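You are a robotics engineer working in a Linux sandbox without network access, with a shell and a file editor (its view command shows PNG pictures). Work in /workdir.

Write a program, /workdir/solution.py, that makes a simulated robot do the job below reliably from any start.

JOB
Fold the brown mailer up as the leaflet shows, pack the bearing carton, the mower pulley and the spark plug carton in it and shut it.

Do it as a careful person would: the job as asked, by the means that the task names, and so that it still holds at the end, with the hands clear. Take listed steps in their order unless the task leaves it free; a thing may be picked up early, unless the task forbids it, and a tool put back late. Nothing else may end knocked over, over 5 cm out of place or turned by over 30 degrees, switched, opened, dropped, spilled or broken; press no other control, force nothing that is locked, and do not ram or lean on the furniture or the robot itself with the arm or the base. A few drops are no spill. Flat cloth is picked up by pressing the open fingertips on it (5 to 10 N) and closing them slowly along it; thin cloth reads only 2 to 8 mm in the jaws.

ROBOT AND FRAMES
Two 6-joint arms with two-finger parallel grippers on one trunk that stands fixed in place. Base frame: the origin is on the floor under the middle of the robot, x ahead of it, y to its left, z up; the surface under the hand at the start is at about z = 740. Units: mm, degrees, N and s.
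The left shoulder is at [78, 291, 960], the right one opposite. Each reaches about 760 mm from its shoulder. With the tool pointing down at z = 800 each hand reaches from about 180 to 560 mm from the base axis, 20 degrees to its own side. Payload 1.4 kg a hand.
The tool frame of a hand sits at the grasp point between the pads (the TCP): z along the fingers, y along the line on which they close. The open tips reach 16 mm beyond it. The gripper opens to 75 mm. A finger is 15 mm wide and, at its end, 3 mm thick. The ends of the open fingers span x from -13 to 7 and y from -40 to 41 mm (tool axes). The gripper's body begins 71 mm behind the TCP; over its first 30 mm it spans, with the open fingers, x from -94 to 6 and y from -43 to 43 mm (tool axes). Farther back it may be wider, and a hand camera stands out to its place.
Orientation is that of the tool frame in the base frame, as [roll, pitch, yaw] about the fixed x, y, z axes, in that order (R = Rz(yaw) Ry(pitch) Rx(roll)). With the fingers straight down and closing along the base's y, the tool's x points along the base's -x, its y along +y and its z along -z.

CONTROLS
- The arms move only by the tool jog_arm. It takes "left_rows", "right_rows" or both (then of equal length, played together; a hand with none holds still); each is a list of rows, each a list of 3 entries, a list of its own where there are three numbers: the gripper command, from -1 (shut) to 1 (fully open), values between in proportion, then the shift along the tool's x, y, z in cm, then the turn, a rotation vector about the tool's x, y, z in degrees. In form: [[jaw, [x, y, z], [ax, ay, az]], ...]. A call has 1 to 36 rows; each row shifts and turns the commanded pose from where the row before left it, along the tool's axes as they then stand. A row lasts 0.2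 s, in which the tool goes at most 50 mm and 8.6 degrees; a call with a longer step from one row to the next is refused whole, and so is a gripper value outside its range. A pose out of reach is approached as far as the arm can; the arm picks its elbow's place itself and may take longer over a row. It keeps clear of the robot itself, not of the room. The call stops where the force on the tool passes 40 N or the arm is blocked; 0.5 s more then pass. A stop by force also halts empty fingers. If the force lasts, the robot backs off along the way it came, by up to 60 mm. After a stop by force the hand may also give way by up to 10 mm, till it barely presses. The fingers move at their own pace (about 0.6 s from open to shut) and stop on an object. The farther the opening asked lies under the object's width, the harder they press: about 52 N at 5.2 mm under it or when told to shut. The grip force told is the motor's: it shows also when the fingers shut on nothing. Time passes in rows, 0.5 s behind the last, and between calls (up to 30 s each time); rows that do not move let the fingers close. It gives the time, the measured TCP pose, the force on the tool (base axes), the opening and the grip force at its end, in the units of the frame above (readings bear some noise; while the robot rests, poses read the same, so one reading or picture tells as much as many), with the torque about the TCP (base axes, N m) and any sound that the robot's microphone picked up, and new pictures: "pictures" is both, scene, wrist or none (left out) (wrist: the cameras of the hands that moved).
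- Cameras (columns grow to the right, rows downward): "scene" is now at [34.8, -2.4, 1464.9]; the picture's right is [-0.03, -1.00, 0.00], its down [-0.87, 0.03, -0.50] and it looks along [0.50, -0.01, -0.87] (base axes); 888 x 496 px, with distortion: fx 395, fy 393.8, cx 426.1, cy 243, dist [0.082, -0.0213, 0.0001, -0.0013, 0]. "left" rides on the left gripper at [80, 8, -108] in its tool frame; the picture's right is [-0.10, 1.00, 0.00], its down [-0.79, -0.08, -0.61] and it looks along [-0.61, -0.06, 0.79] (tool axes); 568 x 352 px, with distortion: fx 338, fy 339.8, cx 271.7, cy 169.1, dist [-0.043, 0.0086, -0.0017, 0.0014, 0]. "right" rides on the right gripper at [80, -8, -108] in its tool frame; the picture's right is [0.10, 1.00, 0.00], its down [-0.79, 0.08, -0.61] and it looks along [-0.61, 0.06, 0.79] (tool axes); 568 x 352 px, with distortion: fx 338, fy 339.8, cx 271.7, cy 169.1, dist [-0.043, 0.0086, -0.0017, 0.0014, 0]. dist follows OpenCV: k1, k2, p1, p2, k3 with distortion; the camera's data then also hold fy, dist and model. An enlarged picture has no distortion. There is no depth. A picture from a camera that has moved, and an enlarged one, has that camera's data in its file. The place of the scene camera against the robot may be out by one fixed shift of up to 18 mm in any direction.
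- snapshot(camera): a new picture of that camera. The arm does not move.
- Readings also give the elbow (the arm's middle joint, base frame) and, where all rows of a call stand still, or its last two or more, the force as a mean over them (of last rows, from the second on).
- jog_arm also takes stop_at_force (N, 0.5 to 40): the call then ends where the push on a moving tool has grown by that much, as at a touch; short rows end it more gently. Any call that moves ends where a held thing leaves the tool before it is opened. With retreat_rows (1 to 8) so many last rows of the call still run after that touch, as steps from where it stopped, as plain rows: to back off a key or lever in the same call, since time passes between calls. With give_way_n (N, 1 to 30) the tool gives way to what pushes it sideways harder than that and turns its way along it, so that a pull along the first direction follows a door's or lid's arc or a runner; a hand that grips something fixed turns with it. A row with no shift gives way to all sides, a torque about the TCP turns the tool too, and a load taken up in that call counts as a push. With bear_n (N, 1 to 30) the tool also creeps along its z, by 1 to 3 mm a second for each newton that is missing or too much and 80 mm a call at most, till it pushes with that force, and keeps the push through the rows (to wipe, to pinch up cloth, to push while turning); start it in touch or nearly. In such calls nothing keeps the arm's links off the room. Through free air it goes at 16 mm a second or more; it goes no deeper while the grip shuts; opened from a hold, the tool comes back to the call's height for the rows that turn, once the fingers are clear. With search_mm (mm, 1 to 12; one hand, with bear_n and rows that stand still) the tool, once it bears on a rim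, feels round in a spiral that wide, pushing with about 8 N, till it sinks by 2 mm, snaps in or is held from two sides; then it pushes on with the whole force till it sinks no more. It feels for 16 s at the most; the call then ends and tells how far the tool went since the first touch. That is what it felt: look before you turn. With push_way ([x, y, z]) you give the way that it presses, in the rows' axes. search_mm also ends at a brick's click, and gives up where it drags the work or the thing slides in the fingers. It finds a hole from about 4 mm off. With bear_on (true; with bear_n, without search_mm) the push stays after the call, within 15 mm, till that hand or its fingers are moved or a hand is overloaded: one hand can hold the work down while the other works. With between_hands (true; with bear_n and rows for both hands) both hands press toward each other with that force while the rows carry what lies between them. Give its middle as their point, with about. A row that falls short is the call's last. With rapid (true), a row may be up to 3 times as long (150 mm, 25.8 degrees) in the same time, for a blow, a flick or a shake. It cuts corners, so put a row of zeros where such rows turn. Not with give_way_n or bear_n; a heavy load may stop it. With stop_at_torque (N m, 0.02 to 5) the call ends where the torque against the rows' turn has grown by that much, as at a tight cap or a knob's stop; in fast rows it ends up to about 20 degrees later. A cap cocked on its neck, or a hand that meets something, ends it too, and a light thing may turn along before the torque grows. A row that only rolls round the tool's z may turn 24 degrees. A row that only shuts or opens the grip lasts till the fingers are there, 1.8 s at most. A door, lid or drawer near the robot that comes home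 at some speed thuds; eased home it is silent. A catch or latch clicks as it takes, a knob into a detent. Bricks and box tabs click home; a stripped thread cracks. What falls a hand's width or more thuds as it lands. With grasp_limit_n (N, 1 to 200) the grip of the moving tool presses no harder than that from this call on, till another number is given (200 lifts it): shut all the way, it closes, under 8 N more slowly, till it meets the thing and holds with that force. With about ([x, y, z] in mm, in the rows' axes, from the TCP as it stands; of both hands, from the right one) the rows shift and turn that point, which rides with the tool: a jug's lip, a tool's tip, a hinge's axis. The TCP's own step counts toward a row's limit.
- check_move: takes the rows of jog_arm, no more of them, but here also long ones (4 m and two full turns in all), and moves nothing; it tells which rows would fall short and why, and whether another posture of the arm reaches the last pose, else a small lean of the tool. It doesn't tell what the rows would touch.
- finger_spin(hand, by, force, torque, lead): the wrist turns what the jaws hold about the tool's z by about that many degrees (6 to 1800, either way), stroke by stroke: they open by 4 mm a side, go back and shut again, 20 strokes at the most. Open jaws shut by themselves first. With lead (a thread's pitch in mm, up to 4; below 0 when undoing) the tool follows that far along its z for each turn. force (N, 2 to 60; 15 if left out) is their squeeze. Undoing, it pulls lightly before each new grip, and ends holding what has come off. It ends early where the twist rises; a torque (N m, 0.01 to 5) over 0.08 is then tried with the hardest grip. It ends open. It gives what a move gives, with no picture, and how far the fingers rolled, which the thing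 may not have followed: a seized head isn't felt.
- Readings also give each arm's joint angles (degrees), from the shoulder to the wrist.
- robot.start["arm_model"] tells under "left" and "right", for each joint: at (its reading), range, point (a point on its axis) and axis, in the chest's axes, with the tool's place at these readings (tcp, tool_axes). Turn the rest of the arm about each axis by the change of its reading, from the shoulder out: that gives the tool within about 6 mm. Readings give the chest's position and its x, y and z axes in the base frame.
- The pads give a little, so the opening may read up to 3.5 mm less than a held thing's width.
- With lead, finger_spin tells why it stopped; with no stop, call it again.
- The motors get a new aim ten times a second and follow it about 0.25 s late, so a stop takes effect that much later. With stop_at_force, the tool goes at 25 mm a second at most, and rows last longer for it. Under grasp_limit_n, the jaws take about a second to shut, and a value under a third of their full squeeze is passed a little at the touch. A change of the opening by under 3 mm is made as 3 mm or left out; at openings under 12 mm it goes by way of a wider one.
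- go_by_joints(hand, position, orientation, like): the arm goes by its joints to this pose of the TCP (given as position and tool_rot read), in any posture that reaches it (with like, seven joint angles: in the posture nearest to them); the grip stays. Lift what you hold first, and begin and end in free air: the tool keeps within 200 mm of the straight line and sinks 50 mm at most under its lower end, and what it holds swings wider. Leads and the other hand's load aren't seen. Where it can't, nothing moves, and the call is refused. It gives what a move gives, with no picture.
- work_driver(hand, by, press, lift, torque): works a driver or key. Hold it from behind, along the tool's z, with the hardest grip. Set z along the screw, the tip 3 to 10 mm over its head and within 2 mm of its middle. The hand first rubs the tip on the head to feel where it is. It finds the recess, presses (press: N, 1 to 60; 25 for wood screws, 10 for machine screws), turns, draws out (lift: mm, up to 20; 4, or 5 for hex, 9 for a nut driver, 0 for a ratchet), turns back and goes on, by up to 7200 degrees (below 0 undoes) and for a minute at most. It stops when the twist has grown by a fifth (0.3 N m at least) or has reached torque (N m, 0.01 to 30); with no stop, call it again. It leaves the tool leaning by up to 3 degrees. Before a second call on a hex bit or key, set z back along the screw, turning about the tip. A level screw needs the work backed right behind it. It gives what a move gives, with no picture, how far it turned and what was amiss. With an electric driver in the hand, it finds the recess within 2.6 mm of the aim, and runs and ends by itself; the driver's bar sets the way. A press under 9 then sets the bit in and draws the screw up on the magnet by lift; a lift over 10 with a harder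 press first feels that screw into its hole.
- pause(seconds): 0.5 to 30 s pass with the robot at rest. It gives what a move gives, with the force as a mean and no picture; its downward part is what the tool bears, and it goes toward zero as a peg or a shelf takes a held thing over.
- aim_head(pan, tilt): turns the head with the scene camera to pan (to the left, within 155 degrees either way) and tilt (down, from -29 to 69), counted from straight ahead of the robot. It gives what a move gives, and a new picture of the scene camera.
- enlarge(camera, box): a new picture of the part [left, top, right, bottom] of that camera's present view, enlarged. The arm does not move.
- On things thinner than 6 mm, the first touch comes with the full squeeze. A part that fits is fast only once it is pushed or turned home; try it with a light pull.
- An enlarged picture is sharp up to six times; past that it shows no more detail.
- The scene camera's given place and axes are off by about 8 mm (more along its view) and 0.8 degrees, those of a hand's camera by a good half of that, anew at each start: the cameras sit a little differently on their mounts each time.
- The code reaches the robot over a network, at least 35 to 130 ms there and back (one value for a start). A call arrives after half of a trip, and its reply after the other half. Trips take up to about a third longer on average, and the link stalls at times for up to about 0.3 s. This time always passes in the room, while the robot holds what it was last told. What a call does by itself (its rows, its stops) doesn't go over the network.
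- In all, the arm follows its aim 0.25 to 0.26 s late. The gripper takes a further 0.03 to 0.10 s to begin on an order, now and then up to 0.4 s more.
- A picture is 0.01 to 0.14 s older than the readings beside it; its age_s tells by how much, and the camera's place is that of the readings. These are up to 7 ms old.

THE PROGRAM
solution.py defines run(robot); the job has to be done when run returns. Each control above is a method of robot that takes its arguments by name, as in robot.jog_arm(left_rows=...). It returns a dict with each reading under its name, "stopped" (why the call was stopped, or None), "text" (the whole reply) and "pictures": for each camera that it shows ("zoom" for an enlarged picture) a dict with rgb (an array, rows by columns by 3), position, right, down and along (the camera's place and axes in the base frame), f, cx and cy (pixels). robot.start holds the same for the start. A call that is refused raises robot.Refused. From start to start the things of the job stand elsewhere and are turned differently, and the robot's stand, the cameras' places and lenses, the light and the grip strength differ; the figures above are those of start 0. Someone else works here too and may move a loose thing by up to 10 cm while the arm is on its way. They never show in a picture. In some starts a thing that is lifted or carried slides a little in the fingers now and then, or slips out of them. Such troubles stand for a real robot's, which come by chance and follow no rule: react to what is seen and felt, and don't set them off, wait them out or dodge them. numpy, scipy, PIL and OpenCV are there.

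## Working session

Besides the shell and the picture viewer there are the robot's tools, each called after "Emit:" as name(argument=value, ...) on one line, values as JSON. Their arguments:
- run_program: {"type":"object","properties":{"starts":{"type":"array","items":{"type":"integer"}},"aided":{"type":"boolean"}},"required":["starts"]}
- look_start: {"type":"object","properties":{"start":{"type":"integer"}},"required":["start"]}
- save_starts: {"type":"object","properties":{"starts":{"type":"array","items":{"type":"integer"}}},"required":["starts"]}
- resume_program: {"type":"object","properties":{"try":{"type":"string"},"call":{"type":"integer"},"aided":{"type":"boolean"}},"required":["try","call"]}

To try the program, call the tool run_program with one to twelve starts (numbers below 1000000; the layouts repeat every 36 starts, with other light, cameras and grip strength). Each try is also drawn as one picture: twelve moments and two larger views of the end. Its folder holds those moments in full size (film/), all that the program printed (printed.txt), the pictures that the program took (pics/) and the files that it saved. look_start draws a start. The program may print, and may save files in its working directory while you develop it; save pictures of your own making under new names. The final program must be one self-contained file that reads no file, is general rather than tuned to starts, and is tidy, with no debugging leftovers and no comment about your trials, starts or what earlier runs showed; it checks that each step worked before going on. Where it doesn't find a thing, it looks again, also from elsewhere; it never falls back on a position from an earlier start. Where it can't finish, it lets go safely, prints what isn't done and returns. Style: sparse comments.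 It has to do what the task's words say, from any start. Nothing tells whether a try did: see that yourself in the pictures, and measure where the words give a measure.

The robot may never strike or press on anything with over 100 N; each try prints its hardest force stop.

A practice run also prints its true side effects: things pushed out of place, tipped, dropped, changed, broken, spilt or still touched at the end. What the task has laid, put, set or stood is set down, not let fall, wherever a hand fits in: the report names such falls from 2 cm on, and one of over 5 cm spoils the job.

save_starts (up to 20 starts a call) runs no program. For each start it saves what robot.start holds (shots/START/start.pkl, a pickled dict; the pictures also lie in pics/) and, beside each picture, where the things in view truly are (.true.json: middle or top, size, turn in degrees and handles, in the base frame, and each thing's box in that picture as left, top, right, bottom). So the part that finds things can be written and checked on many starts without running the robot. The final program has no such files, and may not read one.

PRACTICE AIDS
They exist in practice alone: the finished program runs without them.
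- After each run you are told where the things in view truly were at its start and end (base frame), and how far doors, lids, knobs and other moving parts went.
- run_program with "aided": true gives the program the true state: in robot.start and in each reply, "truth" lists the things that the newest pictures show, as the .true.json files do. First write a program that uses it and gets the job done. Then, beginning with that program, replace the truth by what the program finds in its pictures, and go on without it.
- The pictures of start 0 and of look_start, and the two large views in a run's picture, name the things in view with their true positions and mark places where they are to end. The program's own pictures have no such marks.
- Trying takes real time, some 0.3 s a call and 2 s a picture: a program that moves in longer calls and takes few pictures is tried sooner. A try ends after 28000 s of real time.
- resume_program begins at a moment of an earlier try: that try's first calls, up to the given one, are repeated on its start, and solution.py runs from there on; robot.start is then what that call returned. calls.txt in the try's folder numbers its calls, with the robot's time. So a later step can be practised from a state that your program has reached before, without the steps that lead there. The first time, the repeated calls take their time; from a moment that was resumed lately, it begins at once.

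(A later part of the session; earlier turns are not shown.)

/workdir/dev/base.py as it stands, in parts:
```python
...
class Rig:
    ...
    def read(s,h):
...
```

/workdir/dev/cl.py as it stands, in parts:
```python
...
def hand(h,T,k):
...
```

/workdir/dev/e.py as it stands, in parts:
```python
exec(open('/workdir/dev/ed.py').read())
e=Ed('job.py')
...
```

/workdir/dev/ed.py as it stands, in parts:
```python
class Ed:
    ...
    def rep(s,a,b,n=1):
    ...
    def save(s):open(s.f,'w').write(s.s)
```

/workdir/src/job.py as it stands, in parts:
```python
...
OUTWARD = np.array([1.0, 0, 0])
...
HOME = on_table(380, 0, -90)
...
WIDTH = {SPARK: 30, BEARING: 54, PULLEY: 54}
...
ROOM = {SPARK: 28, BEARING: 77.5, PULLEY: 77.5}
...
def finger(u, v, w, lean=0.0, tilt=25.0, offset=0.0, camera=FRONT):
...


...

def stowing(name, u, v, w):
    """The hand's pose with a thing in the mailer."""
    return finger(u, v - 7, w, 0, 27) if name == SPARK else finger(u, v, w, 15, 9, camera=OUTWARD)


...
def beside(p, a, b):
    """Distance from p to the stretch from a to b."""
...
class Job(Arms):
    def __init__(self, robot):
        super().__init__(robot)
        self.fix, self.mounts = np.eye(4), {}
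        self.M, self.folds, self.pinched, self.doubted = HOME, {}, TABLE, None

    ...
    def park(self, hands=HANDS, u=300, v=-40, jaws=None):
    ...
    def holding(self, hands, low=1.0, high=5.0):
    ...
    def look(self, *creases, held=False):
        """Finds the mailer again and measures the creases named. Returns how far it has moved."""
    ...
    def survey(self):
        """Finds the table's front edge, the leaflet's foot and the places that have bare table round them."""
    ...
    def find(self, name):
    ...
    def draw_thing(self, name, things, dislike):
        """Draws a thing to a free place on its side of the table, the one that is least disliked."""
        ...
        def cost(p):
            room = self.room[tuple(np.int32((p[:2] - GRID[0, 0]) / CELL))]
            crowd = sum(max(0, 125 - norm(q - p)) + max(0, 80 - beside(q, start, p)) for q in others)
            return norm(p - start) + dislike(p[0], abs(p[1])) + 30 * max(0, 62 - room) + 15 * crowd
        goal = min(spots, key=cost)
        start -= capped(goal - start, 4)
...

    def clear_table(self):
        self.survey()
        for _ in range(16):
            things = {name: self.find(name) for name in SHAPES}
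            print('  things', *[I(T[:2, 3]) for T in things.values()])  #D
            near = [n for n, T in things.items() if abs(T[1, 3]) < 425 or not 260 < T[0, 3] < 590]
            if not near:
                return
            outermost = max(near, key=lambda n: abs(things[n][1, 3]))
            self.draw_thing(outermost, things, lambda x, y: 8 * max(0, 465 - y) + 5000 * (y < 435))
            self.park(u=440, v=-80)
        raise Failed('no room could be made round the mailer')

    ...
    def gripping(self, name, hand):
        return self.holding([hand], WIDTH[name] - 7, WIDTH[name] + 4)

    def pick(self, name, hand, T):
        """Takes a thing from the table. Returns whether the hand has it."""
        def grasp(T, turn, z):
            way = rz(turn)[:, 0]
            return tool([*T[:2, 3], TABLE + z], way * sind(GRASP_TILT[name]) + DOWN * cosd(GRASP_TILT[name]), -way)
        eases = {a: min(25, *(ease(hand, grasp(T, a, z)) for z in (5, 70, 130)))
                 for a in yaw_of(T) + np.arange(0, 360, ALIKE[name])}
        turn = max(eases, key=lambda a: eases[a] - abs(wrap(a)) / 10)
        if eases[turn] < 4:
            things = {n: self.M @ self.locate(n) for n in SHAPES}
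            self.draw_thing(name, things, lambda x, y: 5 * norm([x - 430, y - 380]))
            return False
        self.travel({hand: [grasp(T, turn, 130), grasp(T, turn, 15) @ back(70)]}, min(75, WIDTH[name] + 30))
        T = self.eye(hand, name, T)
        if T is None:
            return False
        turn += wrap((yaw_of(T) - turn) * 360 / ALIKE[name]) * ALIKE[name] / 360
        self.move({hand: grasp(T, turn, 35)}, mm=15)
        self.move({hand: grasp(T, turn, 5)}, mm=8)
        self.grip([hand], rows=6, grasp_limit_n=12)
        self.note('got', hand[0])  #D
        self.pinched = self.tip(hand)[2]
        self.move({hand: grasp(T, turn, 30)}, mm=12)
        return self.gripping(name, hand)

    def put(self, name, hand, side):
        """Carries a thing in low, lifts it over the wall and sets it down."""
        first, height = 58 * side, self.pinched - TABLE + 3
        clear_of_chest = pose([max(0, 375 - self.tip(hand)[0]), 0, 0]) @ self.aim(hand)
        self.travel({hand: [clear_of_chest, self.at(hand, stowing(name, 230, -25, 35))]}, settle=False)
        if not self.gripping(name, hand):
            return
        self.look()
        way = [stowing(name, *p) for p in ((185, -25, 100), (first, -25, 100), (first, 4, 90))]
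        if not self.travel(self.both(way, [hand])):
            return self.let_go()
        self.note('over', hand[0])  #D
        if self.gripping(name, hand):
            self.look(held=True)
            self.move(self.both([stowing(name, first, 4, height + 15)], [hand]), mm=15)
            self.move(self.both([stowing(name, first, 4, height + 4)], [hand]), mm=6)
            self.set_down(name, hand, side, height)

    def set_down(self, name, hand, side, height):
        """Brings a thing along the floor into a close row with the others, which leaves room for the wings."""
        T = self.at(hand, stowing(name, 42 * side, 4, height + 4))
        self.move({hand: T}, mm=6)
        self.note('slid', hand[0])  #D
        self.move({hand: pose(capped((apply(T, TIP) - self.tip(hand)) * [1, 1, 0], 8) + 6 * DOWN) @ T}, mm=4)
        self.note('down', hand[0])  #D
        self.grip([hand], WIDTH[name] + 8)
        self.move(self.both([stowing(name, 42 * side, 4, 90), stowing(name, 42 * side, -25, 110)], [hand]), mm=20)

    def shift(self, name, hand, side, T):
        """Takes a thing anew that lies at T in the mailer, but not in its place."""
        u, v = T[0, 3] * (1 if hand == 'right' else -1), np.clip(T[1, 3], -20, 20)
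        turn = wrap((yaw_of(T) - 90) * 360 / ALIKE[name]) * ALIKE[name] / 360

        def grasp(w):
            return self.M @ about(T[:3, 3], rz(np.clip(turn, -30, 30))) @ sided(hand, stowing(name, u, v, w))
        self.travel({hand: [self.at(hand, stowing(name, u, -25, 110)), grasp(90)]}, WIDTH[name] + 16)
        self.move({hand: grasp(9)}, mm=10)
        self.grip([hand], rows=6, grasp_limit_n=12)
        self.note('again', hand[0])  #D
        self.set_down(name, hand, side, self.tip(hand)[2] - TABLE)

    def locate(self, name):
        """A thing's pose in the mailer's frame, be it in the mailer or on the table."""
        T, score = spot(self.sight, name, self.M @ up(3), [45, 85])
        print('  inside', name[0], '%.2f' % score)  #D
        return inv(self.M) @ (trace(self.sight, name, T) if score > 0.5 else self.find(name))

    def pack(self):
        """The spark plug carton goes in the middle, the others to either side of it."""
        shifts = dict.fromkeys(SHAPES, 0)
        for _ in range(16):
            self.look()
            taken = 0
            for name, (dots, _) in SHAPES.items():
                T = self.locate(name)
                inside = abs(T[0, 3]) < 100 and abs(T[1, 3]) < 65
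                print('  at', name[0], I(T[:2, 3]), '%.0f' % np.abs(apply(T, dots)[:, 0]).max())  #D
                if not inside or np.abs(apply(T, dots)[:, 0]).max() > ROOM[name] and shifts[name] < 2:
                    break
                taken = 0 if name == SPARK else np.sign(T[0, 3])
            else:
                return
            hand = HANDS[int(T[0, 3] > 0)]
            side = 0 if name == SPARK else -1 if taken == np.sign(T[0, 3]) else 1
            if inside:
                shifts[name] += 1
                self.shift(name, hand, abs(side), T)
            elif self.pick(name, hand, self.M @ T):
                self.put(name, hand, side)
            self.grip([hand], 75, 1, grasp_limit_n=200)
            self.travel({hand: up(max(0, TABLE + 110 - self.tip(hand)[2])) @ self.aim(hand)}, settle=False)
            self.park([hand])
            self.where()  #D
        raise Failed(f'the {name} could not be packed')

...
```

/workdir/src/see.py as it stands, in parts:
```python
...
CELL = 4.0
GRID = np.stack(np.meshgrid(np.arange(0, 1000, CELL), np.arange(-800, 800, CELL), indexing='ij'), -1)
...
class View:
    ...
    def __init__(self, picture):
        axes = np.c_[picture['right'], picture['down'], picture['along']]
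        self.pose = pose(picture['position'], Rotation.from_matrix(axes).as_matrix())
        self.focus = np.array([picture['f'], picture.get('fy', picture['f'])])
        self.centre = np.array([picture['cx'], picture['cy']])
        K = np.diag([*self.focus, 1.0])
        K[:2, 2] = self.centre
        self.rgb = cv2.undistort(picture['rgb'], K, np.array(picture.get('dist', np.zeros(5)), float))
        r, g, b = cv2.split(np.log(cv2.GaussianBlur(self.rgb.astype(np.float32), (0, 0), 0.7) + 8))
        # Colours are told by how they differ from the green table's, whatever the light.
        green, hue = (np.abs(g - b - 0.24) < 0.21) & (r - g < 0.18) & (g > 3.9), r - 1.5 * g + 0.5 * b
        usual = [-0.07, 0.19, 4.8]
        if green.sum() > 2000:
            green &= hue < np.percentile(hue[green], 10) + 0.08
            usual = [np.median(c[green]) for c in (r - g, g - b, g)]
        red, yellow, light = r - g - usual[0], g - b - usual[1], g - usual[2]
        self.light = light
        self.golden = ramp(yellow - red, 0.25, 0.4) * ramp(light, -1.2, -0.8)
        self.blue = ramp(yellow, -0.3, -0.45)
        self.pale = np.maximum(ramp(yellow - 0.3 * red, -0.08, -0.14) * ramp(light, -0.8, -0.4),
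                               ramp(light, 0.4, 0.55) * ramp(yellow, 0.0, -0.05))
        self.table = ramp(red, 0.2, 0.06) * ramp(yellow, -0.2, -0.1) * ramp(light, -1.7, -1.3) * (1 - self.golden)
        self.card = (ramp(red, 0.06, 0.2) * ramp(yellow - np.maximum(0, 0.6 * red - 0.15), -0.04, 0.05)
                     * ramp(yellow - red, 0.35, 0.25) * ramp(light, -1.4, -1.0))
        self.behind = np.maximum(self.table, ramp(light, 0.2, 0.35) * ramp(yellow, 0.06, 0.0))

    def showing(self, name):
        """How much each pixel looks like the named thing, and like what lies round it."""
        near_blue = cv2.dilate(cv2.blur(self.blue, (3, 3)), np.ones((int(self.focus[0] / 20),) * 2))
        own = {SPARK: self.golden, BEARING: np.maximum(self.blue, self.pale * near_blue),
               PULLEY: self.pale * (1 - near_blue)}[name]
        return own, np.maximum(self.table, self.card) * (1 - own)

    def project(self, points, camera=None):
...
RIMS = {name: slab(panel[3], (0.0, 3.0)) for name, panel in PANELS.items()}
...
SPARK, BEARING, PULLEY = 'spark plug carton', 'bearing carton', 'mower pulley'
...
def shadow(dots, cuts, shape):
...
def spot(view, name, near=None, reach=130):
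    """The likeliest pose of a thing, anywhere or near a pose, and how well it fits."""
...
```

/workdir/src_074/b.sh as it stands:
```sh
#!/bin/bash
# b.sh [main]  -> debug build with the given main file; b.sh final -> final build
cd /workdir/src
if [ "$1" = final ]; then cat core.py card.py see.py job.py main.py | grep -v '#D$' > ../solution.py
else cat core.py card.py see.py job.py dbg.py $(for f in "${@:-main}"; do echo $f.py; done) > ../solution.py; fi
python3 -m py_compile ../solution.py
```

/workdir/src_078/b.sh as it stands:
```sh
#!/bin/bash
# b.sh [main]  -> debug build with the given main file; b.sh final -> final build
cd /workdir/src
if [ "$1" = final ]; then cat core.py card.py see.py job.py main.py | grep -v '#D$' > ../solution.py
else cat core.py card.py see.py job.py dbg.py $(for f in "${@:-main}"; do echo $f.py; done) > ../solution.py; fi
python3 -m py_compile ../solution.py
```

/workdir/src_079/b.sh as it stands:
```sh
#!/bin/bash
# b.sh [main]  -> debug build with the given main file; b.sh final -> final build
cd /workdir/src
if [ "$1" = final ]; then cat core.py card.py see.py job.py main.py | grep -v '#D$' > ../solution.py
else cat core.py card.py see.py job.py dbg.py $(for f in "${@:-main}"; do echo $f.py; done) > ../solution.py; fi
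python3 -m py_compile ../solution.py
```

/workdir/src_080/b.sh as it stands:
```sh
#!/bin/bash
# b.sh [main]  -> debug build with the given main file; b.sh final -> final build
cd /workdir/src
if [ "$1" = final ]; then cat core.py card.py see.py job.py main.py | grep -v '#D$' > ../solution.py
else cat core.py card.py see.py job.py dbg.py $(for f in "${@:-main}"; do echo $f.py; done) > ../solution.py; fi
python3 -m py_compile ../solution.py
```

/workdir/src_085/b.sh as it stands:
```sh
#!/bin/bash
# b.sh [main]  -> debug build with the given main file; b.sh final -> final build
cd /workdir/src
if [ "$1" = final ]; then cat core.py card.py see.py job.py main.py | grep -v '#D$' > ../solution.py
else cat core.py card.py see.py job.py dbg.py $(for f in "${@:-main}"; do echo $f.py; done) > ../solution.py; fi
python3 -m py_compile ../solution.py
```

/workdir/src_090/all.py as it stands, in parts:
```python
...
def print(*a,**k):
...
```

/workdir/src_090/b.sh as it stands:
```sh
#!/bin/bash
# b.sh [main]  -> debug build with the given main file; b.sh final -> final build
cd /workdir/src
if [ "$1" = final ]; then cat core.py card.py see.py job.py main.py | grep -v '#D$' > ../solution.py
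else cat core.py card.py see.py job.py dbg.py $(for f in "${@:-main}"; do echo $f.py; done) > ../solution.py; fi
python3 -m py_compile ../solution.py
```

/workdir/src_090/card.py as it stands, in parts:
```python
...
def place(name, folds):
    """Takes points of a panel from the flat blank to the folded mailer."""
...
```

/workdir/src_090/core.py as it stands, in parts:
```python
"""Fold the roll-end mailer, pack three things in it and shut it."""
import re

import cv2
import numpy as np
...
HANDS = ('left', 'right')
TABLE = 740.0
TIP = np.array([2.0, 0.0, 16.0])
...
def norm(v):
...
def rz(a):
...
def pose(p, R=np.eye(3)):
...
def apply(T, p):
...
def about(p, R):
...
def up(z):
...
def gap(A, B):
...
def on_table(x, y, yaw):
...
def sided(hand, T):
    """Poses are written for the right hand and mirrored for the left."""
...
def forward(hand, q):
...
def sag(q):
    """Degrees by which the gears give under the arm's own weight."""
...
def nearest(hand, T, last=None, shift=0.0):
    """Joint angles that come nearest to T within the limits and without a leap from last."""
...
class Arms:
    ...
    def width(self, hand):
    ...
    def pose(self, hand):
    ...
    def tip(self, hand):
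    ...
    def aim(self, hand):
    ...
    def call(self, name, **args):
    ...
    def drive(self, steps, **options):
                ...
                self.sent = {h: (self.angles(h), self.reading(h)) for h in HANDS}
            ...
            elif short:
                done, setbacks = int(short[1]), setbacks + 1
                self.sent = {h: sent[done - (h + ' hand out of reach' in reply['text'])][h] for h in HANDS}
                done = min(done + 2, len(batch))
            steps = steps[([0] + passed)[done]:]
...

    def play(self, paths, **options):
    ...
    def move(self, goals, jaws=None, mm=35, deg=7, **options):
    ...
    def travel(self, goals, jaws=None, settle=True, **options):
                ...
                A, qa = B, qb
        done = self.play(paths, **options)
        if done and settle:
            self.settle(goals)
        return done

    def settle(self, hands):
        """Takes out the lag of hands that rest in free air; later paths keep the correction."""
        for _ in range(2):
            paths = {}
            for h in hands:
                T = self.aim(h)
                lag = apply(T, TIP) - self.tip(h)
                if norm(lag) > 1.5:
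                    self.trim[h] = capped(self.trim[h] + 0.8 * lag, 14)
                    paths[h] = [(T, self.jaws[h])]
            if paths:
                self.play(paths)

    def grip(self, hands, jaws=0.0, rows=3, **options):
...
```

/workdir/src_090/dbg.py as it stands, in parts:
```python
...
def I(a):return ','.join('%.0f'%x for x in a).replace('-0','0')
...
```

Emit:
run_program(starts=[0], aided=true)

```text
start 0: the program ran to its end; ended at 15 s after 9 calls; force stops 0; side effects: none; picture: runs/095_start0/film.png
truly, at the start (base frame, mm): brown mailer middle [388.0, -12.0, 741.0], turned -94.0 degrees; bearing carton middle [376.0, 309.0, 748.0], turned 115.0 degrees; brown mailer inside top [392.0, -12.0, 743.0], turned -94.0 degrees; mower pulley middle [463.0, -324.0, 748.0], turned 122.0 degrees; spark plug carton middle [600.0, 239.0, 749.0], turned 174.0 degrees; brown mailer right front ear middle [280.0, -140.0, 741.0], turned to -0.0 degrees (shut 90.0, open 0.0); brown mailer right outer wall middle [378.0, -154.0, 741.0], turned to 0.0 degrees (shut 90.0, open 0.0); brown mailer right wall top middle [375.0, -190.0, 741.0], turned to 0.0 degrees (shut 90.0, open 0.0); brown mailer left front ear middle [298.0, 129.0, 741.0], turned to -0.0 degrees (shut 90.0, open 0.0); brown mailer right inner wall middle [373.0, -227.0, 741.0], turned to 0.0 degrees (shut 90.0, open 0.0); brown mailer front wall middle [288.0, -5.0, 741.0], turned to 0.0 degrees (shut 90.0, open 0.0); brown mailer left outer wall middle [397.0, 130.0, 741.0], turned to 0.0 degrees (shut 90.0, open 0.0); brown mailer left wall top middle [400.0, 166.0, 741.0], turned to 0.0 degrees (shut 90.0, open 0.0); brown mailer left inner wall middle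 [403.0, 203.0, 741.0], turned to 0.0 degrees (shut 90.0, open 0.0); brown mailer right back ear middle [477.0, -154.0, 741.0], turned to 0.0 degrees (shut 90.0, open 0.0); brown mailer back wall middle [487.0, -19.0, 741.0], turned to -0.0 degrees (shut 90.0, open 0.0)
truly, at the end (base frame, mm): brown mailer middle [388.0, -12.0, 741.0], turned -94.0 degrees; bearing carton middle [376.0, 309.0, 748.0], turned 115.0 degrees; brown mailer inside top [392.0, -12.0, 743.0], turned -94.0 degrees; mower pulley middle [463.0, -324.0, 748.0], turned 122.0 degrees; spark plug carton middle [600.0, 239.0, 749.0], turned 174.0 degrees; brown mailer left inner wall middle [403.0, 203.0, 741.0], turned to 0.0 degrees (shut 90.0, open 0.0); brown mailer left wall top middle [400.0, 166.0, 741.0], turned to 0.0 degrees (shut 90.0, open 0.0); brown mailer right inner wall middle [373.0, -227.0, 741.0], turned to 0.0 degrees (shut 90.0, open 0.0); brown mailer left outer wall middle [397.0, 130.0, 741.0], turned to 0.0 degrees (shut 90.0, open 0.0); brown mailer right wall top middle [375.0, -190.0, 741.0], turned to 0.0 degrees (shut 90.0, open 0.0); brown mailer left front ear middle [298.0, 129.0, 741.0], turned to -0.0 degrees (shut 90.0, open 0.0); brown mailer left back ear middle [495.0, 116.0, 741.0], turned to 0.0 degrees (shut 90.0, open 0.0); brown mailer right outer wall middle [378.0, -154.0, 741.0], turned to 0.0 degrees (shut 90.0, open 0.0); brown mailer right front ear middle [280.0, -140.0, 741.0], turned to -0.0 degrees (shut 90.0, open 0.0); brown mailer right back ear middle [477.0, -154.0, 741.0], turned to 0.0 degrees (shut 90.0, open 0.0); brown mailer left lid wing middle [595.0, 96.0, 741.0], turned to 0.0 degrees (shut 90.0, open 0.0)
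truly, parts that move: brown mailer right front ear turns from 90 (shut) to 0 (open) degrees: -0 at the start, -0 to -0 on the way, -0 at the end; brown mailer right outer wall turns from 90 (shut) to 0 (open) degrees: 0 at the start, 0 to 0 on the way, 0 at the end; brown mailer right wall top turns from 90 (shut) to 0 (open) degrees: 0 at the start, 0 to 0 on the way, 0 at the end; brown mailer left front ear turns from 90 (shut) to 0 (open) degrees: -0 at the start, -0 to -0 on the way, -0 at the end; brown mailer right inner wall turns from 90 (shut) to 0 (open) degrees: 0 at the start, 0 to 0 on the way, 0 at the end; brown mailer front wall turns from 90 (shut) to 0 (open) degrees: 0 at the start, 0 to 0 on the way, 0 at the end; brown mailer left outer wall turns from 90 (shut) to 0 (open) degrees: 0 at the start, 0 to 0 on the way, 0 at the end; brown mailer left wall top turns from 90 (shut) to 0 (open) degrees: 0 at the start, 0 to 0 on the way, 0 at the end
a 2.6 ('left', array([400.2, 349.2, 851.9]), array([ 0.3, -0.8,  2. ]), 0.3, [-0.6, -0.4, -0.4], 30.4) ('right', array([ 328.9, -418.5,  801.2]), array([-1. ,  1.5,  1.2]), 0.3, [-0.5, -1.8, 1.7], 30.4)
pressed 5.1 ('left', array([400.6, 349.3, 852. ]), array([ 0.7, -0.7,  2.1]), 0.3, [-0.4, -0.6, 0.0], 30.4) ('right', array([ 328.7, -421.4,  732.6]), array([-1.2, -1.4, 32.6]), 1.1, [-5.8, 4.3, 36.3], 30.0)
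[]
anch 5.9 ('left', array([400.6, 349.3, 852. ]), array([ 0.7, -0.7,  2.1]), 0.3, [-0.3, 0.0, 0.6], 30.4) ('right', array([ 329.7, -421.2,  732.8]), array([-0.2, -1.3, 32.8]), 1.0, [-7.5, 4.7, 33.8], 30.0)
[]
anch2 9.6 ('left', array([399.9, 349.3, 850.1]), array([-0. , -0.7,  0.1]), 0.1, [0.7, 0.8, 0.0], 0.0) ('right', array([ 329.2, -421.1,  732.8]), array([-0.7, -1.1, 32.8]), 1.1, [-6.8, 4.3, 33.5], 30.0)
40.3
up 12.4 ('left', array([399.9, 349.3, 850.1]), array([-0. , -0.7,  0.1]), 0.1, [0.7, -0.6, 0.2], 0.0) ('right', array([ 327.6, -420.5,  797.4]), array([-2.3, -0.6, -2.6]), 0.9, [0.1, 0.6, -0.2], 30.4)
[]
anchR 13.1 ('left', array([399.9, 349.3, 850.1]), array([-0. , -0.7,  0.1]), 0.1, [-0.3, 0.4, -0.8], 0.0) ('right', array([ 327.7, -420.2,  797.4]), array([-2.2, -0.3, -2.6]), 0.8, [0.4, -1.0, -0.8], 30.4)
up 13.9 ('left', array([399.9, 349.3, 850.1]), array([-0. , -0.7,  0.1]), 0.1, [-0.3, -0.6, 0.3], 0.0) ('right', array([ 328.7, -421.3,  828.6]), array([-1.3, -1.3, -1.4]), 0.7, [-0.5, -0.7, -3.2], 30.4)
[]
anchR 14.6 ('left', array([399.9, 349.3, 850.1]), array([-0. , -0.7,  0.1]), 0.1, [0.4, -1.1, -0.4], 0.0) ('right', array([ 329.1, -421.5,  828.6]), array([-0.8, -1.5, -1.4]), 0.7, [0.0, 0.0, -0.3], 30.4)
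```

```bash
cd /workdir; for r in 078_start0 079_start39 079_start46 080_start77; do echo $r; grep -B3 -A2 OOR runs/$r/log.txt | cut -c1-170; done
```

```text
078_start0
  saw 458,-2,-91 e-1,1,0 0.94 rfe=13/14
  saw 458,-2,-91 e-1,1,0 0.89 lfe=19/19 rfe=12/14
pinch #225 355s (0,-7,6,-1/4) L[-124,-110,28 e8,-5,4 w2] R[123,-110,27 e-9,-6,3 w3] front=-3 lfe=38 rfe=38
 >> left hand OOR: row 1 (row 1: the arm can't take that pose from this posture; short by 0.0 mm and 4.0 degrees)
regrip #233 376s (3,6,7,-2/5) L[-126,-79,48 e6,1,4 w3] R[127,-80,46 e-5,0,2 w3] front=30
over #237 383s (-1,4,0,0/0) L[-133,-46,32 e14,8,15 w3] R[134,-51,27 e-12,3,10 w3] front=124 lfe=-9 rfe=-10
079_start39
  saw 464,6,-89 e-1,0,0 0.94 rfe=18/19
  saw 464,6,-89 e-1,0,0 0.94 lfe=15/15 rfe=18/19
pinch #244 404s (0,-11,8,0/3) L[-124,-110,26 e8,-5,2 w2] R[126,-111,30 e-6,-7,6 w3] lfe=40 rfe=36
 >> left hand OOR: row 1 (row 1: the arm can't take that pose from this posture; short by 0.0 mm and 3.0 degrees)
regrip #252 426s (0,2,9,0/7) L[-126,-80,48 e6,0,4 w3] R[129,-79,49 e-3,1,5 w4] front=28 lfe=37 rfe=38
over #256 433s (-1,9,2,0/2) L[-134,-49,28 e13,5,11 w3] R[137,-49,29 e-10,5,12 w3] front=122 lfe=-9 rfe=-11
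079_start46
in #646 997s (-2,1,0,11/0) L[-65,-12,91 e2,-7,17 w8] R[26,-59,133 e1,3,-2 w75] tuck=101
  saw 397,-8,-79 e0,0,0 0.82 lid=66/70
on #653 1008s (0,0,0,0/0) L[-63,-2,90 e1,-7,16 w8] R[38,20,84 e-14,13,27 w0]
 >> left hand OOR: row 16 (row 16: joint 6 at its end; short by 9.0 mm and 0.0 degrees)
out #655 1012s (0,0,0,0/0) L[-144,-2,104 e0,-1,1 w16] R[39,19,82 e-13,12,25 w0] lw=103 lid=73
held #657 1014s (0,0,0,0/0) R[40,14,65 e-16,16,27 w0] lid=91 tuck=89
080_start77
 >> stopped in row 4 (left hand): the held thing left the tool
roll #480 756s (-1,0,0,1/0) L[-92,-17,18 e-16,-13,-3 w34] li=52
squeezed #482 759s (0,0,1,1/0) L[-105,-14,18 e1,-15,-10 w13] li=103 lt=71
 >> left hand OOR: row 1 (row 1: the arm can't take that pose from this posture; short by 0.0 mm and 4.0 degrees)
squeezed #485 763s (0,0,0,1/0) L[-105,-12,18 e1,-12,-11 w11] li=110 lt=69
shut #488 766s (0,0,0,1/0) L[-107,-13,17 e3,-7,-3 w9] li=106 lt=74
```

```bash
cd /workdir; python3 - <<'E'
exec(open('/workdir/dev/ed.py').read())
e=Ed('core.py')
e.rep("""                self.sent = {h: sent[done - (h + ' hand out of reach' in reply['text'])][h] for h in HANDS}
""","""                self.sent = dict(sent[done])
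                for h, mm, deg in re.findall(r'(\\w+) hand out of reach.*?short by ([\\d.]+) mm and ([\\d.]+)', reply['text']):
                    (before, A), (q, B) = sent[done - 1][h], sent[done][h]
                    q = q + (before - q) * min(1, (float(mm) + 5 * float(deg)) / (np.dot(gap(A, B), [1, 5]) + 1e-6))
                    self.sent[h] = q, forward(h, q)
""")
e.rep("""        done = self.play(paths, **options)
        if done and settle:
            self.settle(goals)
        return done
""","""        done = self.play(paths, **options)
        for h in goals if done else []:
            self.anchor(h)
        if done and settle:
            self.settle(goals)
        return done

    def anchor(self, hand):
        \"\"\"Stops and short rows part the robot's aim from the one reckoned here; a pose given outright joins them.\"\"\"
        (q, T), (mm, deg) = self.sent[hand], gap(self.pose(hand), self.aim(hand))
        if mm > 9 or deg > 3.5:
            turn = Rotation.from_matrix(T[:3, :3]).as_euler('xyz', degrees=True)
            with suppress(self.robot.Refused):
                self.call('go_by_joints', hand=hand, position=T[:3, 3].tolist(), orientation=turn.tolist(),
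                          like=np.insert(q, 2, 0).tolist())
            print('  anchor', hand[0], I([mm, deg]), I(gap(self.pose(hand), self.aim(hand))), I(q))  #D
""")
e.rep("import re\n","import re\nfrom contextlib import suppress\n")
e.save()

e=Ed('see.py')
e.rep("""        self.light = light
""","""        self.light, self.clear = light, 1
""")
e.rep("return own, np.maximum(self.table, self.card) * (1 - own)","return own * self.clear, np.maximum(self.table, self.card) * (1 - own) * self.clear")
e.save()

e=Ed('job.py')
e.rep("""def stowing(name, u, v, w):
    \"\"\"The hand's pose with a thing in the mailer.\"\"\"
    return finger(u, v - 7, w, 0, 27) if name == SPARK else finger(u, v, w, 15, 9, camera=OUTWARD)
""","""def stowing(name, u, v, w, tilt=9.0):
    \"\"\"The hand's pose with a thing in the mailer.\"\"\"
    return finger(u, v - 7, w, 0, 27) if name == SPARK else finger(u, v, w, 15, tilt, camera=OUTWARD)
""")
e.rep("self.M, self.folds, self.pinched, self.doubted = HOME, {}, TABLE, None","self.M, self.folds, self.laid = HOME, {}, set()\n        self.pinched, self.doubted = TABLE, None")
e.rep("""            room = self.room[tuple(np.int32((p[:2] - GRID[0, 0]) / CELL))]
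            crowd = sum(max(0, 125 - norm(q - p)) + max(0, 80 - beside(q, start, p)) for q in others)
            return norm(p - start) + dislike(p[0], abs(p[1])) + 30 * max(0, 62 - room) + 15 * crowd
""","""            crowd = sum(max(0, 125 - norm(q - p)) + max(0, 80 - beside(q, start, p)) for q in others)
            return norm(p - start) + dislike(*p[:2]) + 15 * crowd
""")
e.rep("""    def clear_table(self):
        self.survey()
""","""    def clear_table(self):
        def dislike(x, y):
            room = self.room[tuple(np.int32(([x, y] - GRID[0, 0]) / CELL))]
            return 8 * max(0, 465 - abs(y)) + 5000 * (abs(y) < 435) + 30 * max(0, 62 - room) + 2 * max(0, abs(x - 420) - 70)
        self.survey()
""")
e.rep("self.draw_thing(outermost, things, lambda x, y: 8 * max(0, 465 - y) + 5000 * (y < 435))","self.draw_thing(outermost, things, dislike)")
e.rep("lambda x, y: 5 * norm([x - 430, y - 380])","lambda x, y: 5 * norm([x - 430, abs(y) - 380])")
e.rep("return self.holding([hand], WIDTH[name] - 7, WIDTH[name] + 4)","return self.holding([hand], 12 if name == SPARK else WIDTH[name] - 7, WIDTH[name] + 4)")
e.rep("""        self.pinched = self.tip(hand)[2]
        self.move({hand: grasp(T, turn, 30)}, mm=12)
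""","""        self.pinched = self.tip(hand)[2]
        if self.gripping(name, hand):
            self.move({hand: grasp(T, turn, 30)}, mm=12)
""")
e.rep("((185, -25, 100), (first, -25, 100), (first, 4, 90))","((185, -15, 100), (100, -8, 100), (first, -4, 95), (first, 4, 90))")
e.rep("""        self.grip([hand], WIDTH[name] + 8)
""","""        if self.gripping(name, hand):
            self.laid.add(name)
        self.grip([hand], WIDTH[name] + 8)
""")
e.rep("""        \"\"\"Takes a thing anew that lies at T in the mailer, but not in its place.\"\"\"
        u, v = T[0, 3] * (1 if hand == 'right' else -1), np.clip(T[1, 3], -20, 20)
""","""        \"\"\"Takes a thing anew that lies at T in the mailer, but was not set down in its place.\"\"\"
        u, v = T[0, 3] * (1 if hand == 'right' else -1), np.clip(T[1, 3], -25, 25)
""")
e.rep("""            return self.M @ about(T[:3, 3], rz(np.clip(turn, -30, 30))) @ sided(hand, stowing(name, u, v, w))
""","""            U = sided(hand, stowing(name, u, v, w, np.interp(v, [-25, 0], [-2, 9])))
            return self.M @ about(T[:3, 3], rz(np.clip(turn, -30, 30))) @ U
""")
e.rep("""        self.set_down(name, hand, side, self.tip(hand)[2] - TABLE)
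""","""        height = self.tip(hand)[2] - TABLE
        self.move({hand: grasp(height + 8)}, mm=5)
        self.set_down(name, hand, side, height)
""")
e.rep("""        T, score = spot(self.sight, name, self.M @ up(3), [45, 85])
""","""        wall = self.sight.project(apply(self.M @ place('front', self.folds), RIMS['front'][1]))
        self.sight.clear = 1 - shadow(wall, [], self.sight.card.shape)
        T, score = spot(self.sight, name, self.M @ up(3), [45, 85])
""")
e.rep("if score > 0.5 else self.find(name))","if score > 0.42 else self.find(name))")
e.rep("""                if not inside or np.abs(apply(T, dots)[:, 0]).max() > ROOM[name] and shifts[name] < 2:
""","""                placed = name in self.laid and np.abs(apply(T, dots)[:, 0]).max() <= ROOM[name]
                if not inside or not placed and shifts[name] < 3:
""")
e.rep("""            if inside:
                shifts[name] += 1
""","""            self.laid.discard(name)
            if inside:
                shifts[name] += 1
""")
e.rep("        for _ in range(16):\n            self.look()\n            taken = 0","        for _ in range(24):\n            self.look()\n            taken = 0")
e.save()
E
cat > src/p.py <<'E'
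def _fb(self):
    for h in HANDS:
        B=HOME@sided(h,finger(300,-40,190,10,10));q=nearest(h,B,None,self.zero[h]);qc=q-self.zero[h]-sag(q-self.zero[h])
        self.sent[h]=(qc,forward(h,qc));self.trim[h]=np.zeros(3);self.jaws[h]=self.width(h)
        print(h,'lag',apply(self.pose(h)-self.aim(h),TIP),gap(self.pose(h),self.aim(h)))
    self.M=on_table(390,0,-90)
    self.folds={'back':88,'front':88,**{f'{h} {w} ear':86 for h in HANDS for w in('back','front')},**{f'{h} {p}':a for h in HANDS for p,a in(('outer',90),('top',85),('inner',95))}}
    self.laid=LAID;self.park()
LAID=set()
STEPS=STEPS[:2]+(('x',_fb),)+STEPS[8:]
E
sed -n '462,486p' runs/090_start31/calls.txt | tr '\n' ';'; src/b.sh r main p all
```

```text
462 852.1 s jog_arm;463 854.6 s jog_arm;464 854.7 s enlarge;465 858.0 s jog_arm;466 859.5 s jog_arm;467 860.3 s jog_arm;468 861.5 s jog_arm;469 862.3 s jog_arm;470 866.0 s jog_arm;471 866.1 s enlarge;472 866.6 s enlarge;473 868.1 s jog_arm;474 868.1 s enlarge;475 869.5 s jog_arm;476 869.5 s enlarge;477 873.0 s jog_arm;478 875.4 s jog_arm;479 881.6 s jog_arm;480 883.2 s jog_arm;481 884.1 s jog_arm;482 885.7 s jog_arm;483 887.5 s jog_arm;484 888.4 s jog_arm;485 889.2 s jog_arm;486 893.0 s jog_arm;
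```

Emit:
resume_program(try="090_start22", call=491, aided=true)

```text
start 22: the program ran to its end; ended at 1191 s after 187 calls; force stops 0; side effects: none; picture: runs/096_start22/film.png
truly, at the start (base frame, mm): brown mailer middle [373.0, -165.0, 741.0], turned -113.0 degrees; bearing carton middle [477.0, 299.0, 748.0], turned -17.0 degrees; brown mailer inside top [377.0, -166.0, 743.0], turned -113.0 degrees; mower pulley middle [471.0, -483.0, 748.0], turned -156.0 degrees; spark plug carton middle [258.0, 323.0, 749.0], turned 92.0 degrees; brown mailer left front ear middle [336.0, -2.0, 741.0], turned to -0.0 degrees (shut 90.0, open 0.0); brown mailer front wall middle [282.0, -125.0, 741.0], turned to 0.0 degrees (shut 90.0, open 0.0); brown mailer back wall middle [465.0, -204.0, 741.0], turned to -0.0 degrees (shut 90.0, open 0.0); brown mailer right outer wall middle [317.0, -295.0, 741.0], turned to 0.0 degrees (shut 90.0, open 0.0); brown mailer right front ear middle [229.0, -249.0, 741.0], turned to -0.0 degrees (shut 90.0, open 0.0); brown mailer right back ear middle [410.0, -328.0, 741.0], turned to 0.0 degrees (shut 90.0, open 0.0); brown mailer right wall top middle [302.0, -329.0, 741.0], turned to 0.0 degrees (shut 90.0, open 0.0); brown mailer left inner wall middle [459.0, 33.0, 741.0], turned to 0.0 degrees (shut 90.0, open 0.0); brown mailer left wall top middle [444.0, -1.0, 741.0], turned to 0.0 degrees (shut 90.0, open 0.0); brown mailer left outer wall middle [430.0, -34.0, 741.0], turned to 0.0 degrees (shut 90.0, open 0.0); brown mailer right inner wall middle [288.0, -362.0, 741.0], turned to 0.0 degrees (shut 90.0, open 0.0)
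truly, at the end (base frame, mm): brown mailer middle [404.0, 12.0, 741.0], turned -81.0 degrees; bearing carton middle [402.0, 56.0, 751.0], turned -81.0 degrees; brown mailer right wall top middle [421.0, -92.0, 809.0], turned to 87.9 degrees (shut 90.0, open 0.0); brown mailer left wall top middle [387.0, 116.0, 809.0], turned to 80.3 degrees (shut 90.0, open 0.0); brown mailer right front ear middle [385.0, -98.0, 774.0], turned to 89.6 degrees (shut 90.0, open 0.0); brown mailer right outer wall middle [422.0, -95.0, 775.0], turned to 89.6 degrees (shut 90.0, open 0.0); brown mailer left outer wall middle [386.0, 119.0, 775.0], turned to 89.7 degrees (shut 90.0, open 0.0); brown mailer right inner wall middle [421.0, -88.0, 776.0], turned to 91.5 degrees (shut 90.0, open 0.0); brown mailer left front ear middle [350.0, 110.0, 774.0], turned to 89.6 degrees (shut 90.0, open 0.0); brown mailer left inner wall middle [387.0, 112.0, 777.0], turned to 99.0 degrees (shut 90.0, open 0.0); brown mailer right lid wing middle [419.0, -78.0, 782.0], turned to 102.8 degrees (shut 90.0, open 0.0); brown mailer left lid wing middle [389.0, 102.0, 782.0], turned to 103.2 degrees (shut 90.0, open 0.0); brown mailer lid middle [404.0, 12.0, 806.0], turned to 90.9 degrees (shut 90.0, open 0.0); brown mailer front wall middle [338.0, 1.0, 775.0], turned to 89.2 degrees (shut 90.0, open 0.0); brown mailer tuck flap middle [341.0, 2.0, 774.0], turned to 88.7 degrees (shut 90.0, open 0.0); brown mailer back wall middle [469.0, 23.0, 775.0], turned to 91.1 degrees (shut 90.0, open 0.0)
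truly, parts that move: brown mailer left front ear turns from 90 (shut) to 0 (open) degrees: -0 at the start, -0 to 89.6 on the way, 89.6 at the end; brown mailer front wall turns from 90 (shut) to 0 (open) degrees: 0 at the start, 0 to 89.5 on the way, 89.2 at the end; brown mailer back wall turns from 90 (shut) to 0 (open) degrees: -0 at the start, -0 to 91.1 on the way, 91.1 at the end; brown mailer right outer wall turns from 90 (shut) to 0 (open) degrees: 0 at the start, 0 to 89.6 on the way, 89.6 at the end; brown mailer right front ear turns from 90 (shut) to 0 (open) degrees: -0 at the start, -0 to 89.6 on the way, 89.6 at the end; brown mailer right back ear turns from 90 (shut) to 0 (open) degrees: 0 at the start, 0 to 0 on the way, 0 at the end; brown mailer right wall top turns from 90 (shut) to 0 (open) degrees: 0 at the start, 0 to 88 on the way, 87.9 at the end; brown mailer left inner wall turns from 90 (shut) to 0 (open) degrees: 0 at the start, 0 to 99.1 on the way, 99 at the end
DONE
```

```bash
cd /workdir; grep -v "^  saw" runs/096_start22/log.txt | cut -c1-170 | head -90
```

```text
left lag [  5.5 -21.6  19.9] (31.644078587177685, 7.500259903018491)
right lag [ 2.7  1.9 -0.3] (3.883136568808474, 2.054368412705617)
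  anchor l 32,8 1,1 -8,4,108,63,80,-6
== x #61 915s (-1,6,0,-1/0) lbe=90 li=99 lo=90 lt=80 rfe=90 ri=91 ro=90 rt=88 rw=-7
  inside s 0.11
  spot s 304,480 0.87
  at s -475,-92 519
  eye s 1,1 0.74
got #70 930s (-1,2,0,-1/0) L[-475,-92,5 e1,0,0 w29] back=89 front=89 lfe=90
over #77 942s (-1,2,0,-1/0) L[1,-3,91 e1,1,1 w29]
slid #82 945s (-2,2,0,-1/0) L[1,-2,12 e1,1,1 w29]
down #84 946s (-2,2,0,-1/0) L[0,-2,10 e1,2,4 w29]
  items spark 2,-2,12 bearing -475,84,8 mower 498,66,8
  inside s 0.68
  at s 2,-2 17
  inside b 0.16
  spot b 484,476 0.45
  at b -472,87 501
  eye b -1,1 0.59
got #100 964s (-1,2,0,-1/0) L[-476,85,7 e-2,-1,2 w54]
over #107 974s (-1,2,0,-1/0) L[-57,5,91 e1,2,1 w54]
slid #112 978s (-2,2,0,-1/0) L[-46,6,20 e-4,2,5 w54]
down #114 979s (-2,2,0,-1/0) L[-45,6,19 e-7,5,10 w54]
  items spark 2,-1,12 bearing -43,8,11 mower 498,66,8
  inside s 0.63
  at s 2,-2 17
  inside b 0.77
  at b -44,9 71
  inside m 0.19
  spot m 452,-504 0.75
  at m 496,62 523
  eye m -3,-8 0.77
got #129 998s (-1,2,0,-1/0) R[506,56,7 e2,-4,2 w53]
over #136 1007s (-1,2,0,-1/0) R[58,3,90 e0,-1,0 w53]
slid #141 1011s (-1,2,0,-1/0) R[44,4,15 e2,0,2 w53]
down #143 1012s (-1,2,0,-1/0) R[43,4,14 e4,0,6 w53]
  items spark 2,-1,12 bearing -43,8,11 mower 44,7,11
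  inside s 0.56
  at s 2,-2 17
  inside b 0.77
  at b -44,9 71
  inside m 0.62
  at m 43,7 70
== packing #151 1021s (-2,2,0,-1/0)
lid #158 1031s (-1,2,0,-1/0) L[-83,68,110 e1,0,-3 w2]
flap #166 1042s (-2,1,1,0/0) L[-84,70,110 e5,4,14 w2] R[38,82,211 e-2,0,-6 w2] lid=-4
turned #168 1048s (0,3,1,2/0) L[-84,70,110 e5,3,13 w2] R[41,63,201 e2,1,5 w3] tuck=92
== the flap #177 1069s (-1,3,0,0/0) lid=1 tuck=52
wings #185 1079s (0,2,0,0/0) L[-123,68,130 e-2,0,0 w2] R[120,70,128 e-1,1,-2 w2] lw=-7 rw=-10
turned #188 1086s (-3,6,0,-2/0) L[-94,42,134 e-1,2,5 w2] R[94,41,135 e0,1,5 w2] lw=99 rw=96
beside #198 1112s (-1,1,0,0/0) L[-153,62,163 e0,0,-1 w54] R[153,63,163 e0,1,0 w54] lw=56 rw=54
squeezed #202 1122s (-1,2,1,0/0) L[-64,65,136 e-4,3,7 w6] R[64,63,133 e4,1,4 w7] lw=172 rw=172
== the wings #203 1122s (-1,2,1,0/0)
free #208 1136s (0,0,1,1/0) L[-64,18,125 e1,2,8 w6] lid=34 rw=103
ridge #215 1149s (-1,2,0,0/0) L[-65,5,109 e3,1,13 w6] R[14,-52,180 e-1,0,-2 w75] lid=52
bent #217 1153s (1,-3,1,4/0) L[-61,-8,109 e-8,41,8 w6] R[24,-15,115 e14,-41,-31 w75] tuck=115
lowered #219 1156s (0,1,0,7/0) L[-61,-17,90 e-7,48,21 w6] R[25,-15,82 e22,-45,-41 w75] lid=70
in #221 1158s (0,0,0,7/0) L[-62,-13,87 e5,-5,13 w6] R[26,-62,130 e1,-1,2 w75] lid=73 tuck=101
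on #228 1169s (-1,2,0,0/0) L[-65,-4,85 e4,-5,11 w6] R[39,17,77 e-14,13,25 w0]
out #230 1173s (-1,2,0,-1/0) L[-146,-31,105 e1,2,4 w16] R[40,16,75 e-14,12,23 w0] lw=103 lid=77
held #232 1174s (-1,2,0,-1/0) R[42,12,61 e-15,15,25 w0] lid=91 tuck=89
pressed #238 1185s (-1,2,0,-1/0) L[-46,-45,62 e32,21,37 w0] R[42,12,61 e-16,14,24 w0]
== shutting the lid #242 1190s (-1,2,0,-1/0)
final {'lw': 103, 'rw': 103, 'rt': 88, 'lt': 80, 'rfe': 90, 'ro': 90, 'lo': 90, 'ri': 92, 'li': 99, 'lbe': 90, 'tuck': 89, 'lfe': 90, 'lid': 91, 'front': 89, 'back': 91}
  items spark 0,-4,12 bearing -44,5,11 mower 43,3,11
```

```bash
cd /workdir; sed -i 's/^LAID=set()/LAID={SPARK}/' src/p.py; python3 dev/st.py 091_start31:54; src/b.sh r main p all
```

```text
(no output)
```

Emit:
resume_program(try="090_start31", call=470, aided=true)

```text
start 31: the program ran to its end; ended at 1163 s after 179 calls; force stops 0; side effects: spares bearing was dropped, not set down; bearing carton was let fall 8 cm into its place; picture: runs/097_start31/film.png
truly, at the start (base frame, mm): brown mailer middle [373.0, 25.0, 741.0], turned -37.0 degrees; bearing carton middle [322.0, 375.0, 748.0], turned 141.0 degrees; brown mailer inside top [375.0, 28.0, 743.0], turned -37.0 degrees; mower pulley middle [301.0, -269.0, 748.0], turned -42.0 degrees; spark plug carton middle [382.0, 455.0, 749.0], turned 171.0 degrees; brown mailer left lid wing middle [396.0, 258.0, 741.0], turned to 0.0 degrees (shut 90.0, open 0.0); brown mailer left back ear middle [325.0, 185.0, 741.0], turned to 0.0 degrees (shut 90.0, open 0.0); brown mailer front wall middle [313.0, -55.0, 741.0], turned to 0.0 degrees (shut 90.0, open 0.0); brown mailer left front ear middle [206.0, 28.0, 741.0], turned to -0.0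 degrees (shut 90.0, open 0.0); brown mailer lid middle [493.0, 183.0, 741.0], turned to 0.0 degrees (shut 90.0, open 0.0); brown mailer back wall middle [434.0, 105.0, 741.0], turned to -0.0 degrees (shut 90.0, open 0.0); brown mailer left outer wall middle [260.0, 111.0, 741.0], turned to 0.0 degrees (shut 90.0, open 0.0); brown mailer left wall top middle [230.0, 133.0, 741.0], turned to 0.0 degrees (shut 90.0, open 0.0); brown mailer left inner wall middle [202.0, 155.0, 741.0], turned to 0.0 degrees (shut 90.0, open 0.0); brown mailer right front ear middle [421.0, -135.0, 741.0], turned to -0.0 degrees (shut 90.0, open 0.0); brown mailer tuck flap middle [550.0, 259.0, 741.0], turned to -0.0 degrees (shut 90.0, open 0.0)
truly, at the end (base frame, mm): brown mailer middle [420.0, -2.0, 741.0], turned -78.0 degrees; bearing carton middle [369.0, 56.0, 751.0], turned 101.0 degrees; brown mailer inside top [424.0, -1.0, 743.0], turned -78.0 degrees; mower pulley middle [428.0, -43.0, 751.0], turned 16.0 degrees; spark plug carton middle [415.0, -2.0, 752.0], turned -168.0 degrees; brown mailer left wall top middle [399.0, 101.0, 808.0], turned to 93.1 degrees (shut 90.0, open 0.0); brown mailer right wall top middle [442.0, -105.0, 809.0], turned to 89.2 degrees (shut 90.0, open 0.0); brown mailer left outer wall middle [398.0, 104.0, 775.0], turned to 89.6 degrees (shut 90.0, open 0.0); brown mailer right front ear middle [406.0, -112.0, 774.0], turned to 89.6 degrees (shut 90.0, open 0.0); brown mailer left lid wing middle [399.0, 86.0, 790.0], turned to 106.2 degrees (shut 90.0, open 0.0); brown mailer left inner wall middle [399.0, 98.0, 775.0], turned to 86.3 degrees (shut 90.0, open 0.0); brown mailer left front ear middle [362.0, 94.0, 774.0], turned to 89.6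 degrees (shut 90.0, open 0.0); brown mailer left back ear middle [434.0, 109.0, 773.0], turned to 89.6 degrees (shut 90.0, open 0.0); brown mailer right outer wall middle [443.0, -108.0, 775.0], turned to 89.6 degrees (shut 90.0, open 0.0); brown mailer right lid wing middle [436.0, -92.0, 790.0], turned to 102.7 degrees (shut 90.0, open 0.0); brown mailer right inner wall middle [441.0, -101.0, 776.0], turned to 90.2 degrees (shut 90.0, open 0.0)
truly, parts that move: brown mailer left lid wing turns from 90 (shut) to 0 (open) degrees: 0 at the start, -2.4 to 172 on the way, 106.2 at the end; brown mailer left back ear turns from 90 (shut) to 0 (open) degrees: 0 at the start, -33.2 to 144.2 on the way, 89.6 at the end; brown mailer front wall turns from 90 (shut) to 0 (open) degrees: 0 at the start, -3.6 to 150.3 on the way, 89.1 at the end; brown mailer left front ear turns from 90 (shut) to 0 (open) degrees: -0 at the start, -32.6 to 151 on the way, 89.6 at the end; brown mailer lid turns from 90 (shut) to 0 (open) degrees: 0 at the start, -4.8 to 84.2 on the way, 84.1 at the end; brown mailer back wall turns from 90 (shut) to 0 (open) degrees: -0 at the start, -0 to 150.5 on the way, 90.8 at the end; brown mailer left outer wall turns from 90 (shut) to 0 (open) degrees: 0 at the start, -5 to 90.4 on the way, 89.6 at the end; brown mailer left wall top turns from 90 (shut) to 0 (open) degrees: 0 at the start, -0.1 to 99.6 on the way, 93.1 at the end
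FAILED in shutting the lid something holds the lid ajar
```

```bash
cd /workdir; grep -v "^  saw" runs/097_start31/log.txt | cut -c1-170 | head -50
```

```text
left lag [ 1.3  0.7 -3.3] (3.5963154861770184, 0.46149575310529045)
right lag [-1.   0.6 -0.7] (1.3231215036706205, 0.5650185421627351)
== x #58 868s (11,4,0,0/0) lfe=90 li=86 lo=90 lt=93 rbe=90 rfe=90 ri=90 ro=90 rt=89
  inside s 0.66
  at s 2,-5 18
  inside b 0.53
  at b -65,-28 93
again #64 882s (1,0,0,1/0) L[-58,-16,21 e7,9,12 w0] back=89 front=89 lbe=90 lid=-3
slid #67 885s (0,-1,0,1/0) L[-41,5,24 e1,1,0 w0]
down #69 886s (0,-1,0,1/0) L[-40,5,20 e2,2,1 w0]
  items spark 2,-3,12 bearing -68,-37,11 mower 455,-101,8
  inside s 0.70
  at s 1,-4 17
  inside b 0.52
  at b -67,-37 94
again #80 908s (1,0,0,0/0) L[-59,-17,21 e8,8,12 w0]
slid #83 912s (1,0,0,0/0) L[-44,5,24 e-2,1,0 w0]
down #85 913s (1,0,0,0/0) L[-41,3,19 e-1,0,1 w0]
  items spark 2,-3,12 bearing -68,-39,11 mower 450,-113,8
  inside s 0.70
  at s 2,-3 17
  inside b 0.47
  at b -67,-38 94
again #97 936s (2,-1,0,0/0) L[-58,-17,21 e9,8,12 w0]
slid #100 939s (1,-2,0,0/0) L[-44,3,23 e-2,-1,-1 w0]
down #102 940s (1,-2,0,0/0) L[-42,5,17 e-2,-1,-1 w0]
  items spark 2,-2,12 bearing -69,-38,11 mower 441,-132,8
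  inside s 0.69
  at s 2,-2 18
  inside b 0.43
  at b -67,-37 94
  inside m 0.20
  spot m 312,-476 0.78
  at m 443,-126 470
  eye m -1,0 0.76
got #118 959s (1,0,0,0/0) R[441,-126,4 e-1,1,0 w53]
over #125 969s (1,0,0,0/0) R[57,4,91 e-1,0,1 w53]
slid #130 973s (1,0,0,0/0) R[41,5,13 e-2,1,1 w53]
down #132 974s (1,0,0,0/0) R[42,6,12 e-2,3,7 w53]
  items spark 0,-2,12 bearing -69,-38,11 mower 41,5,11
  inside s 0.64
  at s 0,-2 16
  inside b 0.44
  at b -67,-38 94
  inside m 0.59
  at m 42,6 69
== packing #140 984s (1,0,0,0/0)
lid #148 994s (2,1,0,-1/0) L[-84,69,115 e0,1,2 w2]
flap #156 1006s (1,-1,1,0/0) L[-86,70,114 e5,4,14 w2] R[42,83,215 e2,0,-2 w2]
turned #158 1012s (0,0,0,1/0) L[-87,70,114 e5,5,14 w2] R[44,63,199 e4,0,4 w3] tuck=94
```

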